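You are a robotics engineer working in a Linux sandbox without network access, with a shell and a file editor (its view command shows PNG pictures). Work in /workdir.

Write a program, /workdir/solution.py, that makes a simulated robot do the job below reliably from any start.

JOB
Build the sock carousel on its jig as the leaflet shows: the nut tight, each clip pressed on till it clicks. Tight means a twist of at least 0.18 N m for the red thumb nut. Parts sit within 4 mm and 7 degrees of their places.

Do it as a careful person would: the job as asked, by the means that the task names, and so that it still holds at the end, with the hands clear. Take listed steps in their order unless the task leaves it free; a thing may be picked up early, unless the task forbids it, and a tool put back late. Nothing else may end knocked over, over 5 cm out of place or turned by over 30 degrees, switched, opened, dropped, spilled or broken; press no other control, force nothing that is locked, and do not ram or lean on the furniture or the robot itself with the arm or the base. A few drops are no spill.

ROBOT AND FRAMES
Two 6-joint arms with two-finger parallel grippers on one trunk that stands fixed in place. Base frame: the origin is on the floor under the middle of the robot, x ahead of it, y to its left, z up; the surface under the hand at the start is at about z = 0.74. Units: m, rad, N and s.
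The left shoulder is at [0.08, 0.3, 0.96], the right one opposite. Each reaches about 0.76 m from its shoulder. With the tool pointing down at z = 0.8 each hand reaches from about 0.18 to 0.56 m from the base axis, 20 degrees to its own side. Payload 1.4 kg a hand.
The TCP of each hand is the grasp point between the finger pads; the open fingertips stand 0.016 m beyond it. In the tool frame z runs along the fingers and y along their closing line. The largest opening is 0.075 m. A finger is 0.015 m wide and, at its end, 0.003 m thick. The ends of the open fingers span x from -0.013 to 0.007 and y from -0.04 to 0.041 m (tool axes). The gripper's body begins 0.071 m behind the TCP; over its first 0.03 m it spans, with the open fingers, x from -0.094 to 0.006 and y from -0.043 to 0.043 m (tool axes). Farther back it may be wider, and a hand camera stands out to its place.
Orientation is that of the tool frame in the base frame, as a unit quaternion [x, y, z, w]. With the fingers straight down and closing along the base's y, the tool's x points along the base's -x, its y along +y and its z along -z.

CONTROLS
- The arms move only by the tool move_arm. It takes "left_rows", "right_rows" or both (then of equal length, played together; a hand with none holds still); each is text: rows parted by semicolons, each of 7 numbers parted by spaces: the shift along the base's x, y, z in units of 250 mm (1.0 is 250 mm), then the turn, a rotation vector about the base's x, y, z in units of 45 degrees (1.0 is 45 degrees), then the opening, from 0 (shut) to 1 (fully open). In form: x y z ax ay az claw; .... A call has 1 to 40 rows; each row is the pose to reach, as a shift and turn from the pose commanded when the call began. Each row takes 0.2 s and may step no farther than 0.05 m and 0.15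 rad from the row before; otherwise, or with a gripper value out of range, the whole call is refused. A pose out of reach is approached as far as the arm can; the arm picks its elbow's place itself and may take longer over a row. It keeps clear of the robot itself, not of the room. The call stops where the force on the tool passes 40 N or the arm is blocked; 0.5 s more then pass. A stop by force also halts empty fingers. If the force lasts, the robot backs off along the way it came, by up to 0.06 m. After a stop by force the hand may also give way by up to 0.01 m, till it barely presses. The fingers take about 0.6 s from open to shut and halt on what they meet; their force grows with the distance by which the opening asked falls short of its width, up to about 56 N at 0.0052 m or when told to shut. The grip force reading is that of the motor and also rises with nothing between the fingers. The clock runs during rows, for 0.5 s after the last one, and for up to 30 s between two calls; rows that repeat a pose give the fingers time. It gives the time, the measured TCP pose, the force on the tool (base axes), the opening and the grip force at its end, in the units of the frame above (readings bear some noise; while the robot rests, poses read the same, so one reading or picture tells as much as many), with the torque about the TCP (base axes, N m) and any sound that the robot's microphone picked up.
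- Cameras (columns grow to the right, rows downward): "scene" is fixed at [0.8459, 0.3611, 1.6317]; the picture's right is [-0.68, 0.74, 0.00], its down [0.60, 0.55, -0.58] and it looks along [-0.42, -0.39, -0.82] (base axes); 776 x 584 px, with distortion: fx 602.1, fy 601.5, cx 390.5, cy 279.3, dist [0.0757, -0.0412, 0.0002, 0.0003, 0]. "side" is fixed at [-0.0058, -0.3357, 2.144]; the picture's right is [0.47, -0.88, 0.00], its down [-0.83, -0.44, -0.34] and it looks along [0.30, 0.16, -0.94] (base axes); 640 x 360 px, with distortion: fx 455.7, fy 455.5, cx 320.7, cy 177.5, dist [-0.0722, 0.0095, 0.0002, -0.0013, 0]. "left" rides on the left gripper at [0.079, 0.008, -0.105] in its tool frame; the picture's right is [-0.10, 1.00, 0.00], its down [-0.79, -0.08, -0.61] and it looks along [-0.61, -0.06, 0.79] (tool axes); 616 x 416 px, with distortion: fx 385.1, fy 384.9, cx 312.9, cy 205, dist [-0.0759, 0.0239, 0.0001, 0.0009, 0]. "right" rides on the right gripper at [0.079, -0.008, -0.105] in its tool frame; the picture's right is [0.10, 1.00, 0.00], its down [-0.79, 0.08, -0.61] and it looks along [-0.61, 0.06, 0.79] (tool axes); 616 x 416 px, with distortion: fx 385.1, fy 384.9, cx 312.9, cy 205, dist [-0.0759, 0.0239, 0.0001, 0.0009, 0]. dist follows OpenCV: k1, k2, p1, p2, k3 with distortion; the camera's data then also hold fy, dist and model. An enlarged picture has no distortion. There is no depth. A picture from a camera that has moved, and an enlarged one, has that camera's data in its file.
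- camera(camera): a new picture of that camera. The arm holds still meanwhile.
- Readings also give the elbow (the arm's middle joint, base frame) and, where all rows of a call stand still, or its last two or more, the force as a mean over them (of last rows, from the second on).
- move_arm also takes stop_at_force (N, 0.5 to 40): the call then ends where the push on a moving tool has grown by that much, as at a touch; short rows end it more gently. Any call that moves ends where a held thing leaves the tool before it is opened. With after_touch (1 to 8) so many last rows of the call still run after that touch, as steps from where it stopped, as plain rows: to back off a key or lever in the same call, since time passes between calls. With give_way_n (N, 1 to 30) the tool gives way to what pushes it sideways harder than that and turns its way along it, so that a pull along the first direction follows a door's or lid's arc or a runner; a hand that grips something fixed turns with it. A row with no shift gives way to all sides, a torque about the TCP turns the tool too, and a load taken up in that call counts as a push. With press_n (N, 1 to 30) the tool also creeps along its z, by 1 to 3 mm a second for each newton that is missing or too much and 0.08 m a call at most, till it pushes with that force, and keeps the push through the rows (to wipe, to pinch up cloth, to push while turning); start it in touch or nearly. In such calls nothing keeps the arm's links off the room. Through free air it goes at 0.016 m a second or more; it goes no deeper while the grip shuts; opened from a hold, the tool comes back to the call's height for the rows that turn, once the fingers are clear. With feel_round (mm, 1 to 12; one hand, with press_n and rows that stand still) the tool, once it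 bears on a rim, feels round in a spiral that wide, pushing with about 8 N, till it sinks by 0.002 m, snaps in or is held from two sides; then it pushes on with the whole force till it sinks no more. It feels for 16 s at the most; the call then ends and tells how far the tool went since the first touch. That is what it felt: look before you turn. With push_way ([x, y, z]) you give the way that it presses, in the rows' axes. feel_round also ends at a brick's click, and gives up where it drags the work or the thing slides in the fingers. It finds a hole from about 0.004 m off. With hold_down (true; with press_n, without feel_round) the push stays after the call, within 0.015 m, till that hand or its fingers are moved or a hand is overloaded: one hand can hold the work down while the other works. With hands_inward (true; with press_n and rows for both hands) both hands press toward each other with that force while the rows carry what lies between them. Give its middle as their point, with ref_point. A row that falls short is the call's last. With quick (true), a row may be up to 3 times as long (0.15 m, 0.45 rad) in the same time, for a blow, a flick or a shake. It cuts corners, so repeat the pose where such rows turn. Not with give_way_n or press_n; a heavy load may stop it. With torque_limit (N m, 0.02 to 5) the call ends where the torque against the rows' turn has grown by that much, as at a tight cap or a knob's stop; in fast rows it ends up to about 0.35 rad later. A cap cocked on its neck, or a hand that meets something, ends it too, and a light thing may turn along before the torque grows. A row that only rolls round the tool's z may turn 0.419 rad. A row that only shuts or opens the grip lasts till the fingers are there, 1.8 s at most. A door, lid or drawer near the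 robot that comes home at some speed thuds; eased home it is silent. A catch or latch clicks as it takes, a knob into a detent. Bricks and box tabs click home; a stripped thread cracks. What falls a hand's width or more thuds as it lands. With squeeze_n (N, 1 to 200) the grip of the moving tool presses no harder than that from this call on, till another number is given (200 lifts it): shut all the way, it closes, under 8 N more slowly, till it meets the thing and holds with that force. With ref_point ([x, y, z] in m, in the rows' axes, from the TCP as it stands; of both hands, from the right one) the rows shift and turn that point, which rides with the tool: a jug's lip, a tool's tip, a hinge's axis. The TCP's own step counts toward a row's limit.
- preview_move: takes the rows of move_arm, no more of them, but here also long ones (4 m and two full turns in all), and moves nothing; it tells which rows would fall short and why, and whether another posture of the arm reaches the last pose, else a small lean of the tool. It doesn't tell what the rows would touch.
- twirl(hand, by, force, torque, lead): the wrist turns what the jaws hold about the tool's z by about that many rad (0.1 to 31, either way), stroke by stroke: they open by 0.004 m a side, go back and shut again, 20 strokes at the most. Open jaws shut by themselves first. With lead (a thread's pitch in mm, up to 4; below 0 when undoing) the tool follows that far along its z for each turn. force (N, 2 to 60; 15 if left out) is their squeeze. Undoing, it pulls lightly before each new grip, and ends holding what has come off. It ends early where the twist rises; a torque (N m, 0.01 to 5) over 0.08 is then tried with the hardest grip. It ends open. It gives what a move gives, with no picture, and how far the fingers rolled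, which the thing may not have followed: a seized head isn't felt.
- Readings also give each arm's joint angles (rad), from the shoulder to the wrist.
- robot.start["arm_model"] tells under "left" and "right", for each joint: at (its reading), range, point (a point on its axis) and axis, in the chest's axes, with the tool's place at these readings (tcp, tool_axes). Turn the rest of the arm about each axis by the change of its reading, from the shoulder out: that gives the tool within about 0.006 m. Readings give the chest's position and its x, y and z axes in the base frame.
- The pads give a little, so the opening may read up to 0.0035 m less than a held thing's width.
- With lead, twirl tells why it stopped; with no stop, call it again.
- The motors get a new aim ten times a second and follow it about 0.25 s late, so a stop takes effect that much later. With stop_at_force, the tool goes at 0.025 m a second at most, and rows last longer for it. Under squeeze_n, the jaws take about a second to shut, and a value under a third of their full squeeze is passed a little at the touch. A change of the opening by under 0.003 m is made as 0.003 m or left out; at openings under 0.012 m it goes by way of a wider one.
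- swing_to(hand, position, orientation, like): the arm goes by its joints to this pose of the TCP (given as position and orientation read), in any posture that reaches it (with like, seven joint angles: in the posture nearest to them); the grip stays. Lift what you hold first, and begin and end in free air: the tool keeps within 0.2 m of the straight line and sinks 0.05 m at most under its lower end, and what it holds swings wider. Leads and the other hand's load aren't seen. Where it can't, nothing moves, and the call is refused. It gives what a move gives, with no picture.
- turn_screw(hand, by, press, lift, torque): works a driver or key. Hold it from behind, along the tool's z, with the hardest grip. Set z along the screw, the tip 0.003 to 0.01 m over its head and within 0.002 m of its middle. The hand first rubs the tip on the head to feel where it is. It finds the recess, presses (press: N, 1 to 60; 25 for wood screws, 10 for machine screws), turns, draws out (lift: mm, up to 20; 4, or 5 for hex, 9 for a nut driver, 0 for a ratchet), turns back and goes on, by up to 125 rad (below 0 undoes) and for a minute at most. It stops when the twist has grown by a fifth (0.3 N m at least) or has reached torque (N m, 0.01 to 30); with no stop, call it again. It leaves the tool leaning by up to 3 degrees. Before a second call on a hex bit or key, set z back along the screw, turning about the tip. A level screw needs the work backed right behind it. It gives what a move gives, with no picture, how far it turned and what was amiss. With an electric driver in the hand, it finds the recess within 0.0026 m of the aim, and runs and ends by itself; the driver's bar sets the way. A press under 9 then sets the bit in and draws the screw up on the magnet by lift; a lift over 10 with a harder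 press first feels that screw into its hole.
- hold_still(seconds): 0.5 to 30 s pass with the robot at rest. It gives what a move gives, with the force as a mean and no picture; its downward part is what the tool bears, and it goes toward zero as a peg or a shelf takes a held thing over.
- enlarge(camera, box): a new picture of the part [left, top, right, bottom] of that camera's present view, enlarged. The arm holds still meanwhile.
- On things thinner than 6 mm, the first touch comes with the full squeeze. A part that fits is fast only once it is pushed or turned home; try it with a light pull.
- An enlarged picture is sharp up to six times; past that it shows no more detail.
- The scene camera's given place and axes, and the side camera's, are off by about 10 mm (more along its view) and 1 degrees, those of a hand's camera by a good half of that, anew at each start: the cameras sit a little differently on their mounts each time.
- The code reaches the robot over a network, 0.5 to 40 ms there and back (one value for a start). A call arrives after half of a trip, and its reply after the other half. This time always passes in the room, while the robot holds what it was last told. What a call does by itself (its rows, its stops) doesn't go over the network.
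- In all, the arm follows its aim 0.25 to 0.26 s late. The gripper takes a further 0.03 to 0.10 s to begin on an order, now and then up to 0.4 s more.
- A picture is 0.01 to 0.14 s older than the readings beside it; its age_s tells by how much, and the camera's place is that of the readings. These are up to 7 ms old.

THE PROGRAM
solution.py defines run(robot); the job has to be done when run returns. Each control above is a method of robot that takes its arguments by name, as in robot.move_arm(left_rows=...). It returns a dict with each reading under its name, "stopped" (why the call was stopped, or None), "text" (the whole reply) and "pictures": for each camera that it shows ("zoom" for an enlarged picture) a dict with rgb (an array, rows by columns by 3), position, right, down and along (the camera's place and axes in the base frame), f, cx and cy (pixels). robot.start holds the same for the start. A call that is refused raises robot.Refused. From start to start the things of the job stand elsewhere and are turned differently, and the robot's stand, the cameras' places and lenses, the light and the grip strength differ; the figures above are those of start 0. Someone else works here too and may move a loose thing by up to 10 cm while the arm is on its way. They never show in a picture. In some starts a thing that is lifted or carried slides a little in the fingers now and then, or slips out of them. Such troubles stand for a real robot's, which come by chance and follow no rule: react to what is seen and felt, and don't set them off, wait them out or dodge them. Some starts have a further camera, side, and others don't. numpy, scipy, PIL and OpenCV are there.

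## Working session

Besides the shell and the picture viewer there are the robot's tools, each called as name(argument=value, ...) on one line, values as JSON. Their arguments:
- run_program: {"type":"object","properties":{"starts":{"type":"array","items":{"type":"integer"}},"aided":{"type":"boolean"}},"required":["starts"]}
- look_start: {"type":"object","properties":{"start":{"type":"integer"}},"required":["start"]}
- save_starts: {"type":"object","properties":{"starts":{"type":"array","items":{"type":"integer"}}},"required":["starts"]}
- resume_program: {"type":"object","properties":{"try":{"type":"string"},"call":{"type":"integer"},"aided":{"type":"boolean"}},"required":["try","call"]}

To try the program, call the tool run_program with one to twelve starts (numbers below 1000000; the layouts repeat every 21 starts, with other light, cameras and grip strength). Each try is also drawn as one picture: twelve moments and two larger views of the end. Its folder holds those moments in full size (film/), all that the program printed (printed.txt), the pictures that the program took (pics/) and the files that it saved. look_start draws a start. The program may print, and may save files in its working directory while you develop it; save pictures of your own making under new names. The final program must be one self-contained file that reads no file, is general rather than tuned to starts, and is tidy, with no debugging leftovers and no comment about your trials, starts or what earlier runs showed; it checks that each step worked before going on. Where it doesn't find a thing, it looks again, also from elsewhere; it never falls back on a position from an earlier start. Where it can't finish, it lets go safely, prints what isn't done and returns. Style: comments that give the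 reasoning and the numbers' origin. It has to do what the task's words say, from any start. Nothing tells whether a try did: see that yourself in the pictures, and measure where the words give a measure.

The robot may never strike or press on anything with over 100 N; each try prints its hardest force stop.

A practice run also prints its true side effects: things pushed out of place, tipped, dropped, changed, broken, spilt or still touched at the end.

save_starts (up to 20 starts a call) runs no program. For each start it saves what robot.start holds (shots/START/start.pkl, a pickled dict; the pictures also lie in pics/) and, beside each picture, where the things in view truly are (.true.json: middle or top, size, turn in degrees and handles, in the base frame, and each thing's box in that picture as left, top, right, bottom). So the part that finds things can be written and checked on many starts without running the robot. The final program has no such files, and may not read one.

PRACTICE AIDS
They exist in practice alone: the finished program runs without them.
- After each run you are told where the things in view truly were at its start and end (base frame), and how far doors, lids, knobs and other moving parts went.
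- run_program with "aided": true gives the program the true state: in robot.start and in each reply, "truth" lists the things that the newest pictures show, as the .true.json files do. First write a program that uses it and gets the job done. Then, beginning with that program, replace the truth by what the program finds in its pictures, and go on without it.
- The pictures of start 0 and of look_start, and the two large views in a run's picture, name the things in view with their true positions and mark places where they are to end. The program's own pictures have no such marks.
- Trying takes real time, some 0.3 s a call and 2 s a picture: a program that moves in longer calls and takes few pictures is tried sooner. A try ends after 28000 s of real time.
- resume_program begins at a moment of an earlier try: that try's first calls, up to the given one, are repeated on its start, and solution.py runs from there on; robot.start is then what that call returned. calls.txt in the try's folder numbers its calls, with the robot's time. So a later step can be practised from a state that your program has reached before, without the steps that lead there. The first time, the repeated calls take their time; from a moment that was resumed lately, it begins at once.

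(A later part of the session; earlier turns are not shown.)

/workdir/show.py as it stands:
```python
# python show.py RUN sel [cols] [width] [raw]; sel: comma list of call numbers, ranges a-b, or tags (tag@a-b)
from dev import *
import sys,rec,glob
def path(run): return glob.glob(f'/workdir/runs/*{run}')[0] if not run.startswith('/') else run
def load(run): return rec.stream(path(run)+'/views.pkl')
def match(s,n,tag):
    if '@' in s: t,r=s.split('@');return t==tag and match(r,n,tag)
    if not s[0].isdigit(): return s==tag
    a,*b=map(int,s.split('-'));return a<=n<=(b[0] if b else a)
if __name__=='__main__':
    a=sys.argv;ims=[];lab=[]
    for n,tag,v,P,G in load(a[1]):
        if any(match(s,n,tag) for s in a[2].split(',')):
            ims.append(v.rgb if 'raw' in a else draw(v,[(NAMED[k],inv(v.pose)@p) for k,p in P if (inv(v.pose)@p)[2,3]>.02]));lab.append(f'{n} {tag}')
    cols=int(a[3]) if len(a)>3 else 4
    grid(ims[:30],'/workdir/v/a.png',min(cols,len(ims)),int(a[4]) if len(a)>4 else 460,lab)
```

```bash
cd /workdir; cat rel.py tru.py ms.py; for s in 33 34 35 36 37 38 39 40 42 44 45 52; do python rel.py 029_start$s; done
```

```text
from tru import *
def state(truth):
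    A=np.array([[*t['centre'][:2],t['yaw']*DEG] for t in truth[:5]])
    P=A[:,:2]-.0535*np.c_[np.cos(A[:,2]),np.sin(A[:,2])];c=P.mean(0);ang=np.arctan2(*(P-c).T[::-1])
    d=wrap(ang-A[:,2]);rel=wrap(A[:,2]-A[0,2],72*DEG);rel-=rel.mean()
    return np.r_[-d.mean()/DEG+rel/DEG, wrap((A[0,2]-rel[0]+d.mean()),72*DEG)/DEG,np.linalg.norm(P-c,axis=1).mean()/MM]
if __name__=='__main__':
  for s in sys.argv[1:]:
    L=log(s);T=tr(s);f=lambda w:next((n for n in sorted(T) for l in T[n] if w in l),None)
    a,b,c=f('step clamp'),f('step thumb'),f('step yellow')
    if not c: continue
    m=lambda i,j:np.mean([state(x[3]['truth']) for x in L[i:j]],0).round(1)
    hub=[state(x[3]['truth'])[5] for x in L[c:]]
    print(s,'before',m(a,b),'\n      after',m(c,c+250),'end',m(-150,None)[:5],'hub range',np.percentile(hub,[1,99]).round(1))
from dev import *
import rec,glob,sys
def log(run): return list(rec.stream(glob.glob(f'/workdir/runs/*{run}')[0]+'/log.pkl'))
def tr(run):
    d={}
    for l in open(glob.glob(f'/workdir/runs/*{run}')[0]+'/trace.txt'):
        w=l.split()
        if w and w[0].isdigit(): d.setdefault(int(w[0]),[]).append(l.strip())
    return d
# python ms.py cols width [raw] RUN:sel RUN:sel ...
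from show import *
a=sys.argv;ims=[];lab=[]
for spec in a[3:]:
    if spec=='raw': continue
    r,sel=spec.split(':')
    for n,tag,v,P,G in load(r):
        if any(match(s,n,tag) for s in sel.split(',')):
            ims.append(v.rgb if 'raw' in a else draw(v,[(NAMED[k],inv(v.pose)@p) for k,p in P if (inv(v.pose)@p)[2,3]>.02]));lab.append(f'{r[-2:]} {n} {tag}')
grid(ims[:30],'/workdir/v/a.png',min(int(a[1]),len(ims)),int(a[2]),lab)
```

```bash
cd /workdir; ls; wc -l src/*.py; ls runs | tail -30
```

```text
G.pkl
__pycache__
alltruth.pkl
arms.pkl
ba1.pkl
ba1.py
ba2.py
ba3.py
blue.pkl
build.py
cal0.pkl
cal1.py
cal2.py
cal8.pkl
core.py
d1.py
d2.py
d3.py
d4.py
det.py
dev.py
disc.pkl
e1.py
e2.py
e3.py
e4.py
ed.py
feas.py
fing.pkl
fing.py
fing2.py
full.py
hard.py
kin0.py
kin1.pkl
kin1.py
kin2.py
kin3.py
layout.pkl
mk.py
montage.py
ms.py
nut.pkl
nut2.pkl
nv.py
p1.py
parts.pkl
pics
q1.py
q2.py
q3.py
q4.py
q5.py
q6.py
q7.py
q8.py
q9.py
rec.py
ref1.py
ref2.py
rel.py
runs
s1.txt
s2.pkl
s2.txt
s2old.pkl
sc.py
scenes.pkl
shots
show.py
sim.py
solution.py
src
src_bak_ctx3
start0
stats.py
t.py
t1.py
t2.py
tight.pkl
top0.py
tru.py
v
xl.py
    95 src/10_base.py
    71 src/20_shape.py
   227 src/30_view.py
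   219 src/40_arm.py
   153 src/45_things.py
    78 src/50_find.py
    81 src/55_room.py
   149 src/60_hand.py
   243 src/70_cell.py
   366 src/75_parts.py
   304 src/80_plan.py
   353 src/85_handle.py
   360 src/90_build.py
  2699 total
026_start15
026_start18
026_start3
026_start4
026_start6
027_start21
027_start22
027_start23
027_start24
027_start25
027_start26
027_start27
027_start28
027_start29
027_start30
027_start31
027_start32
028_start27
029_start33
029_start34
029_start35
029_start36
029_start37
029_start38
029_start39
029_start40
029_start42
029_start44
029_start45
029_start52
```

```bash
cd /workdir; cat src/90_build.py
```

```text
# ---------------------------------------------------------------- building the carousel

class Builder(Handler):

    def vacant(self, kind, places):
        return [place for place in places if all(norm(part.place[:3, 3] - place[:3, 3]) > 8 * MM for part in self.fitted(kind))]

    def plan_aside(self, part, goals):
        """A plan to lay a part on the open table, from where it can be taken to one of the goals."""
        grasps = (False, True) if self.fumbles < 2 else (False,)
        return cheapest((self.plan_via(part, self.table_stops(part), goals, rough) for rough in grasps), 2.0)

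    def plan_for(self, part, goals):
        return self.plan(part, part.place, goals) or self.plan_aside(part, goals)

    def make_room(self, kind):
        """A plan to move a loose neighbour away from a part that can't be got at."""
        pairs = [(min(solid.distance(other.middle) for solid in part.solids()), other)
                 for part in self.loose(kind) for other in self.parts if other is not part and not other.fitted]
        near = [other for distance, other in sorted(pairs, key=lambda pair: pair[0]) if distance < 50 * MM]
        return cheapest((self.plan_aside(other, self.table_stops(other)[::5]) for other in near), np.inf)

    def fetch(self, kind, choose):
        """Takes a part in hand by the plan that choose() makes, laying it down on the way where
        the plan says so. Returns the plan that ends at its goal."""
        for _ in range(10):
            self.find(kind)
            plan = choose() or self.make_room(kind)
            if plan is None:
                self.shove(self.random.choice(self.loose(kind)))
                continue
            self.trace("plan", None, plan.part.kind.name, plan.final, plan.cost, plan.hand.name, np.array([plan.grasp.lean, plan.grasp.swivel, plan.grasp.tilt]) / DEG, plan.grasp.tool[:3, 3] / MM, plan.opening, plan.part.middle / MM, plan.goal[:3, 3] / MM)
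            if self.take(plan):
                self.attempt = plan.hand, plan.goal @ plan.grasp.tool
                if plan.final:
                    return plan
                self.set_down(plan)
        raise Trouble(f"no {kind.name} could be fetched")

    def finish(self, plan, lag):
        self.let_go(plan, lag)
        plan.part.fitted = True

    def look_down(self, points):
        """A picture from above that shows the points on the jig, with its place made good on the rim."""
        view = self.close_up(points, apply(self.jig, np.vstack([circle(r, 15, n=10) for r in (60, 130)])))
        view.pose = pose(-self.follow_hub(view, self.jig[:3, 3], 0)[1]) @ view.pose
        return view

    def views_of(self, parts):
        """Each of the fitted parts with a picture that shows it; one picture may serve for several."""
        view = None
        for part in parts:
            points = apply(part.place, part.kind.shape.corners)
            if view is None or not self.in_sight(view, points).all():
                view = self.look_down(points)
            yield part, view

    # ------------------------------------------------------------ the arms and the disc

    def slots(self):
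        """The arms' places. Tightening the nut will turn the hub under them to the end of its play,
        so they are laid at that angle from the start, and 0.8 degrees more for the pins' way."""
        axes = self.hub if self.tight else self.jig @ turn(Z, HUB_STOP - 0.8 * DEG)
        return [pose(apply(self.hub @ turn(Z, k * SLOT_TURN), PIN_RADIUS * MM * X), (axes @ turn(Z, k * SLOT_TURN))[:3, :3]) for k in range(5)]

    def choose_arm(self):
        """The wrist can't turn every arm to every slot, so all are matched before one is taken."""
        # An arm goes on head first: the push on the pin tips it in the fingers, and its tail would land on the rim.
        slots = [slot @ turn(Y, -2.5 * DEG) for slot in self.vacant(ARM, self.slots())]
        plans = [[self.plan(arm, arm.place, [slot]) for slot in slots] for arm in self.loose(ARM)]
        costs = np.array([[plan.cost if plan else 9.0 for plan in row] for row in plans])
        # One that has come to lie on the jig is in the way of the rest.
        costs -= 10 * np.array([[self.on_jig(arm.middle)] for arm in self.loose(ARM)])
        i, j = min(zip(*linear_sum_assignment(costs)), key=lambda pair: costs[pair])
        return plans[i][j] or cheapest((self.plan_for(arm, slots) for arm in self.loose(ARM)), np.inf)

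    def check_arms(self, arms):
        """Measures where arms sit. One that isn't on its pin, in its slot, counts as loose again."""
        swings = grid_of([0], np.arange(-3, 4) * MM, [0], [0], [0], np.arange(-16, 16.1, 0.8) * DEG)
        for arm, view in self.views_of(arms):
            slot = min(self.slots(), key=lambda slot: norm(slot[:3, 3] - arm.place[:3, 3]))
            swing = search_edges([(view, ARM.shape, lambda x: inv(view.pose) @ slot @ twist(x), self.blockers(view, [arm]))], swings, 1.5 * MM)
            place, score = self.fit_part(view, ARM, slot @ twist(swing), [3 * MM, 3 * MM, 0.1 * MM, 0.05 * DEG, 0.05 * DEG, 4 * DEG],
                                         view.reaches(arm.middle, (2.5, 2, 1.5)), [arm], True)
            off, (_, colour) = gap(slot, place), self.colour_share(view, ARM, place)
            self.trace("arm", view, [(ARM.shape, place)], score, float(colour), untwist(inv(slot) @ place)[[0, 1, 5]] / [MM, MM, DEG])
            # The hub has about 2 mm of play in the jig, and the hole 0.7 mm on its pin.
            if norm(off[:3]) < 4.5 * MM and colour > 0.5 and (abs(off[5]) < 6 * DEG or self.fitted(DISC)):
                arm.place = place
            elif not self.fitted(DISC):
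                arm.place, arm.fitted, arm.sharp = place, False, 0.0
                self.observe(view)

    def fit_arm(self):
        plan = self.fetch(ARM, self.choose_arm)
        self.finish(plan, self.seat(plan, PIN_TOP * MM, PIN_TOP * MM))
        self.check_arms(self.fitted(ARM) if len(self.fitted(ARM)) == ARM.count else [plan.part])
        if not plan.part.fitted:
            raise Trouble("an arm doesn't sit right")

    def on_stud(self, height):
        return [self.hub @ turn(Z, a * DEG) @ shift(z=height * MM) for a in range(0, 360, 15)]

    def fit_disc(self):
        plan = self.fetch(DISC, lambda: self.plan_for(self.loose(DISC)[0], self.on_stud(HEAD_TOP)))
        entry = (STUD_TOP - HEAD_TOP) * MM
        self.finish(plan, self.seat(plan, entry, entry))

    # ------------------------------------------------------------ the nut

    def roll(self, hand, nut, grasp, start, end, sink=0.0, **options):
        """Turns the hand about the nut's axis between two angles, going down by sink."""
        shares = np.linspace(0, 1, int(abs(end - start) / 0.13) + 2)
        return hand.trace_path([nut @ shift(z=-s * sink) @ turn(Z, start + s * (end - start)) @ grasp for s in shares], **options)

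    def caught(self, hand, lag):
        """Whether the thread has caught the nut, which it does at the first touch if that is within
        about 1.5 mm. The hub then follows a small lift, and so stands still in the hand's picture.
        Also returns the lift that was commanded."""
        ring = apply(self.fitted(DISC)[0].place, np.vstack([circle(r, 4, n=90) for r in np.arange(23, 33, 0.5)]))
        box = hand.frame(ring, 3 * MM)
        before, start, raised = hand.look(box), hand.tool, np.zeros(6)
        seen, ray = apply(inv(before.pose), ring), unit(ring.mean(axis=0) - before.pose[:3, 3])
        shown = before.inside(before.pixels(seen), 20)
        for shape, place, _ in self.blockers(before, self.fitted(ARM) + self.fitted(DISC)):
            shown &= ~shape.hides(inv(place)[:3, 3], apply(inv(place), seen), 3 * MM)
        # Going away from the camera's side as well adds to what the picture shows of the lift.
        step = np.r_[unit(ray * [1, 1, 0]) * 0.7 * MM, 0, 0, 0] + lift(2 * MM)
        for k in range(6):
            moved = gap(start, hand.tool)[:3]
            if moved[2] > 2.5 * MM and norm(np.cross(moved, ray)) > 1.2 * MM:
                break
            hand.slide(step + lift(lag * (k == 0)), 5 * MM)
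            raised += step + lift(lag * (k == 0))
        after, tones = hand.look(box), sample(before.tones, before.pixels(seen[shown])[:, None])
        follows, stays = (np.abs(sample(after.tones, view.project(ring[shown])[:, None]) - tones).mean() for view in (before, after))
        self.trace("lift0", before, [])
        self.trace("lift", after, [], gap(start, hand.tool)[:3] / MM, shown.sum(), float(follows), float(stays), hand.force)
        return follows < stays, raised

    def start_nut(self, plan):
        """Sets the nut on the stud, at one spot after another, till its thread catches."""
        hand = plan.hand
        # From this height the camera, 28 degrees off the fingers, sees the stud's top under the nut.
        height = 17 * MM / np.tan(28 * DEG - plan.grasp.lean) - 6 * MM
        self.go(hand, shift(z=height + 9 * MM) @ plan.goal @ inv(hand.grip))
        for _ in range(3):
            goal, doubt = self.aim(plan, 0.0, height)
            levels, misses = [], []
            for _ in range(4):
                spot, level = likeliest(doubt, levels, misses, 1.1 * MM)
                hand.settle(pose((*spot, level + 5 * MM)) @ goal @ inv(hand.grip), 0.8 * MM, 0.01, 3)
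                lag = self.touch_down(hand, shift(z=level) @ goal, 5 * MM)
                landed = gap(goal, hand.tool @ hand.grip)
                self.trace("touch", None, spot / MM, landed / ([MM] * 3 + [DEG] * 3), lag / MM, hand.force)
                caught, raised = self.caught(hand, lag)
                if caught:
                    return hand.slide(-raised, 5 * MM)
                levels.append(landed[2])
                misses.append(landed[:2])
            hand.slide(lift(10 * MM))
        raise Trouble("the nut doesn't go on")

    def fit_nut(self):
        """Gets the nut's thread started."""
        plan = self.fetch(NUT, lambda: self.plan_for(self.loose(NUT)[0], self.on_stud(STUD_TOP)))
        hand = plan.hand
        self.start_nut(plan)
        self.roll(hand, hand.tool @ hand.grip, inv(hand.grip), 0, -FIRST_STROKE, torque_limit=0.3)
        self.trace("first", None, gap(plan.goal, hand.tool @ hand.grip) / ([MM] * 3 + [DEG] * 3), hand.force, hand.torque * 100)
        self.finish(plan, 5 * MM)
        self.turned = FIRST_STROKE

    def choose_stroke(self, nut):
        """The hand, the grasp and the angle with which the nut is turned most easily. Leaning the
        fingers lengthens the stroke where the jig is near the end of an arm's reach."""
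        step, options = 5 * DEG, []
        for hand, lean in ((hand, lean * DEG) for hand in self.hands.values() for lean in range(-24, 25, 12)):
            # The nut's wheel lies in the middle of the pads, 2.5 mm behind the usual point.
            grasp = pose(11 * MM * Z, rot(Y * lean) @ DOWN) @ pose(2.5 * MM * X - PAD)
            tools = np.array([nut @ turn(Z, -k * step) @ grasp for k in range(72)])
            efforts, entries = self.effort(hand, tools), self.effort(hand, backed(tools, HOVER))
            for count in range(10, 41, 6):
                worst = np.max([np.roll(efforts, -k) for k in range(count + 1)], axis=0) + 0.3 * entries
                first = worst.argmin()
                options.append((worst[first] + 0.25 * (40 / count - 1) + 2 * lean ** 2, hand, np.roll(tools, -first, axis=0)[:count + 1]))
        for cost, hand, tools in sorted(options, key=lambda option: option[0]):
            self.trace("stroke?", None, cost, hand.name, (len(tools) - 1) * 5, tools[0][:3, 2])
            if np.isfinite(cost) and self.room_for(hand, tools[::3], hand_balls(hand.name, 42 * MM), self.obstacles(self.fitted(NUT))) > 0:
                return hand, inv(nut) @ tools[0], (len(tools) - 1) * step
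        raise Trouble("the nut can't be turned from anywhere")

    def turn_nut(self, hand, nut, grasp, stroke, idle):
        """One stroke. Returns the angle reached, and whether the nut is tight: the torque reading holds
        the joints' friction, which the free strokes show (idle); beyond that it gets 0.28 N m, half as
        much again as is asked."""
        # The hand bears down a little, so as not to lift the hub.
        stopped = self.roll(hand, nut, grasp, 0, -stroke, 2.5 * MM, torque_limit=0.2)["stopped"]
        angle = gap(nut @ turn(Z, -stroke / 2) @ grasp, hand.tool)[5] - stroke / 2
        self.trace("stroke", None, round(self.turned / 2 / np.pi, 1), round(angle / DEG), gap(nut @ turn(Z, angle) @ grasp, hand.tool) / ([MM] * 3 + [DEG] * 3), hand.force, hand.torque * 100, round(hand.width / MM, 1))
        idle += [] if stopped else [hand.torque[2]]
        twists = []
        # Once the nut is seated, the twist grows by about 0.03 N m with each of these steps.
        while stopped and angle > -stroke - 10 * DEG and hand.width > 22 * MM and (len(twists) < 4 or max(twists[-3:]) > 0.1):
            self.roll(hand, nut, grasp, angle, angle - 3.5 * DEG, 0.2 * MM, rest=2)
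            angle -= 3.5 * DEG
            twists.append(hand.torque[2] - np.median(idle))
            self.trace("twist", None, round(angle / DEG), hand.torque * 100, round(twists[-1], 2), hand.force, round(hand.width / MM, 1))
            if np.sum(np.array(twists) > 0.28) == 2:
                return angle, True
        return angle, False

    def tighten_nut(self):
        """Turns the nut down, stroke by stroke: about six turns, over 7.5 mm."""
        (nut,), seated = self.fitted(NUT), HEAD_TOP * MM + DISC.high[2]

        def sunk(place):
            return pose((*place[:2, 3], JIG_TOP + seated + 7.5 * MM * max(1 - self.turned / (13 * np.pi), 0)), place[:3, :3])

        nut.place = sunk(nut.place)
        hand, grasp, stroke = self.choose_stroke(nut.place)
        hand.opening, self.attempt = 42 * MM, (hand, nut.place @ grasp)
        self.go(hand, backed(nut.place @ grasp, HOVER))
        view = hand.zoom(apply(nut.place, NUT.shape.corners), 30 * MM)
        _, error, _ = self.follow_hub(view, nut.middle)
        if self.colour_share(view, NUT, pose(error) @ nut.place)[1] < 0.5:
            self.parts.remove(nut)
            self.last_seen = nut.middle
            raise Trouble("the nut has come off")
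        angle, idle, tight = 0.0, [0.06], False
        while not tight and self.turned < 20 * np.pi:
            here = pose(error) @ sunk(nut.place)
            if angle:
                self.roll(hand, here, grasp, angle, 0)
            hand.settle(here @ grasp, 1 * MM, 0.015, 3)
            hand.open(0)
            # Its knurled wheel measures 25 to 27 mm.
            gripped = 22 * MM < hand.width < 30 * MM
            angle, tight = self.turn_nut(hand, here, grasp, stroke, idle) if gripped else (0.0, False)
            self.turned -= angle
            hand.open(42 * MM)
            if not gripped:
                break
        hand.slide(hand.step_to(backed(hand.tool, HOVER)), 0.015)
        if not tight or self.turned < 9 * np.pi:
            raise Trouble("the nut doesn't run down to the disc")
        nut.place, self.hub, self.tight = sunk(nut.place), pose(self.hub[:3, 3], self.jig[:3, :3]) @ turn(Z, HUB_STOP), True
        self.check_arms(self.fitted(ARM))

    # ------------------------------------------------------------ the clips

    def pegs(self, kind):
        """The places of the clips of one kind, on the arms as these sit."""
        along = INNER_PEG if kind is YELLOW else OUTER_PEG
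        return [arm.place @ shift(along * MM, 0, ARM_TOP * MM) for arm in self.fitted(ARM)]

    def plan_clip(self, clip, goals):
        """A lying clip is first stood up on the jig's rim, so that it can be pressed on from above.
        One that lies too awkwardly for that is first moved on the table."""
        if clip.kind.stands(clip.place):
            return self.plan(clip, clip.place, goals) or self.plan_via(clip, self.rim_stops(clip), goals)
        plan = self.plan_via(clip, self.rim_stops(clip), goals)
        return plan if plan and plan.cost < 2 else cheapest([plan, self.plan_aside(clip, self.rim_stops(clip))], 0)

    def choose_clip(self, kind):
        """Clips near the jig go first, since each one that is fitted leaves less room there."""
        goals = [peg @ turn(Z, a) for peg in self.vacant(kind, self.pegs(kind)) for a in (0, np.pi)]
        clips = sorted(self.loose(kind), key=lambda clip: (not kind.stands(clip.place), clip is not self.last_laid, norm(clip.middle - self.jig[:3, 3])))
        return cheapest((self.plan_clip(clip, goals) for clip in clips), 4.0)

    def press(self, hand):
        """Pushes the held clip down, eases off again, and tells whether it has clicked. That takes
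        about 15 N; from about 30 N on the clip would slide in the fingers."""
        start, idle, total = hand.tool @ hand.grip, hand.force[2], np.zeros(6)
        while "snap" not in hand.heard and hand.force[2] - idle < 25 and total[2] > -70 * MM:
            # The soft arm leans and drifts under the push; that is made up for step by step.
            step = gap(hand.tool @ hand.grip, start) * [0.6, 0.6, 0, 0.6, 0.6, 0.6] + lift(-6 * MM)
            hand.slide(step, rest=1)
            total += step
            self.trace("push", None, gap(start, hand.tool @ hand.grip) / ([MM] * 3 + [DEG] * 3), hand.force, round(hand.width / MM, 1), hand.heard)
        sunk = gap(start, hand.tool @ hand.grip)[2]
        if total.any():
            hand.slide(lift(sunk) - total, 0.015)
        return "snap" in hand.heard

    def fit_clip(self, kind):
        plan = self.fetch(kind, lambda: self.choose_clip(kind))
        hand, entry = plan.hand, (PEG_TOP - ARM_TOP) * MM
        hand.heard = ""
        # The peg shows under the socket from 18 mm up. The clip slides on freely by about 6.3 mm.
        lag = self.seat(plan, entry, 6.3 * MM, 18 * MM, 0.55 * kind.high[0])
        if not self.press(hand):
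            hand.slide(lift(lag + 25 * MM), 0.01)
            raise Trouble(f"the {kind.name} doesn't click")
        self.finish(plan, lag)
        self.check_clip(plan.part, hand.zoom(apply(plan.goal, kind.shape.corners), 10 * MM))

    def check_clip(self, clip, view):
        """A clip that no longer stands on its peg once the fingers are off counts as loose again."""
        _, error, _ = self.follow_hub(view, clip.place[:3, 3])
        shown, colour = self.colour_share(view, clip.kind, pose(error) @ clip.place)
        self.trace("after", None, float(shown), float(colour))
        if shown > 0.3 and colour < 0.3:
            clip.fitted, clip.sharp = False, 0.0
            self.observe(view)
            raise Trouble(f"the {clip.kind.name} didn't stay on its peg")

    # ------------------------------------------------------------ the whole job

    def steps_left(self):
        """What remains of the leaflet's steps, in their order: each one's words and its method."""
        methods = [self.fit_arm, self.fit_disc, self.fit_nut] + [functools.partial(self.fit_clip, kind) for kind in CLIPS]
        steps = []
        for kind, method in zip(KINDS, methods):
            if missing := kind.count - len(self.fitted(kind)):
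                steps.append((f"fit {missing} x {kind.name}", method))
            if kind is NUT and not self.tight:
                steps.append(("tighten the nut", self.tighten_nut))
        return steps

    def build(self):
        """Takes the steps one by one, and gives up after ten failures in a row."""
        troubles = 0
        while steps := self.steps_left():
            self.trace("step", None, steps[0][0])
            try:
                self.attempt = None
                self.recover()
                if not self.surveyed:
                    self.survey()
                steps[0][1]()
                troubles = 0
            except (Trouble, self.robot.Refused) as trouble:
                self.trace("TROUBLE", None, str(trouble))
                self.shunned += [self.attempt] if self.attempt else []
                troubles += 1
                if troubles == 10:
                    raise

    def leave(self):
        """Lets go of whatever is held, and takes the hands clear."""
        for action in [self.recover] + [functools.partial(self.travel, hand, self.PARKED) for hand in self.hands.values()]:
            with contextlib.suppress(Trouble, self.robot.Refused):
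                action()


def run(robot):
    builder = Builder(robot)
    try:
        builder.build()
    except (Trouble, Lacking, robot.Refused) as reason:
        print("Stopped:", reason)
    builder.leave()
    for words, _ in builder.steps_left():
        print("Not done:", words)
    if not builder.steps_left():
        print("The carousel is built.")
```

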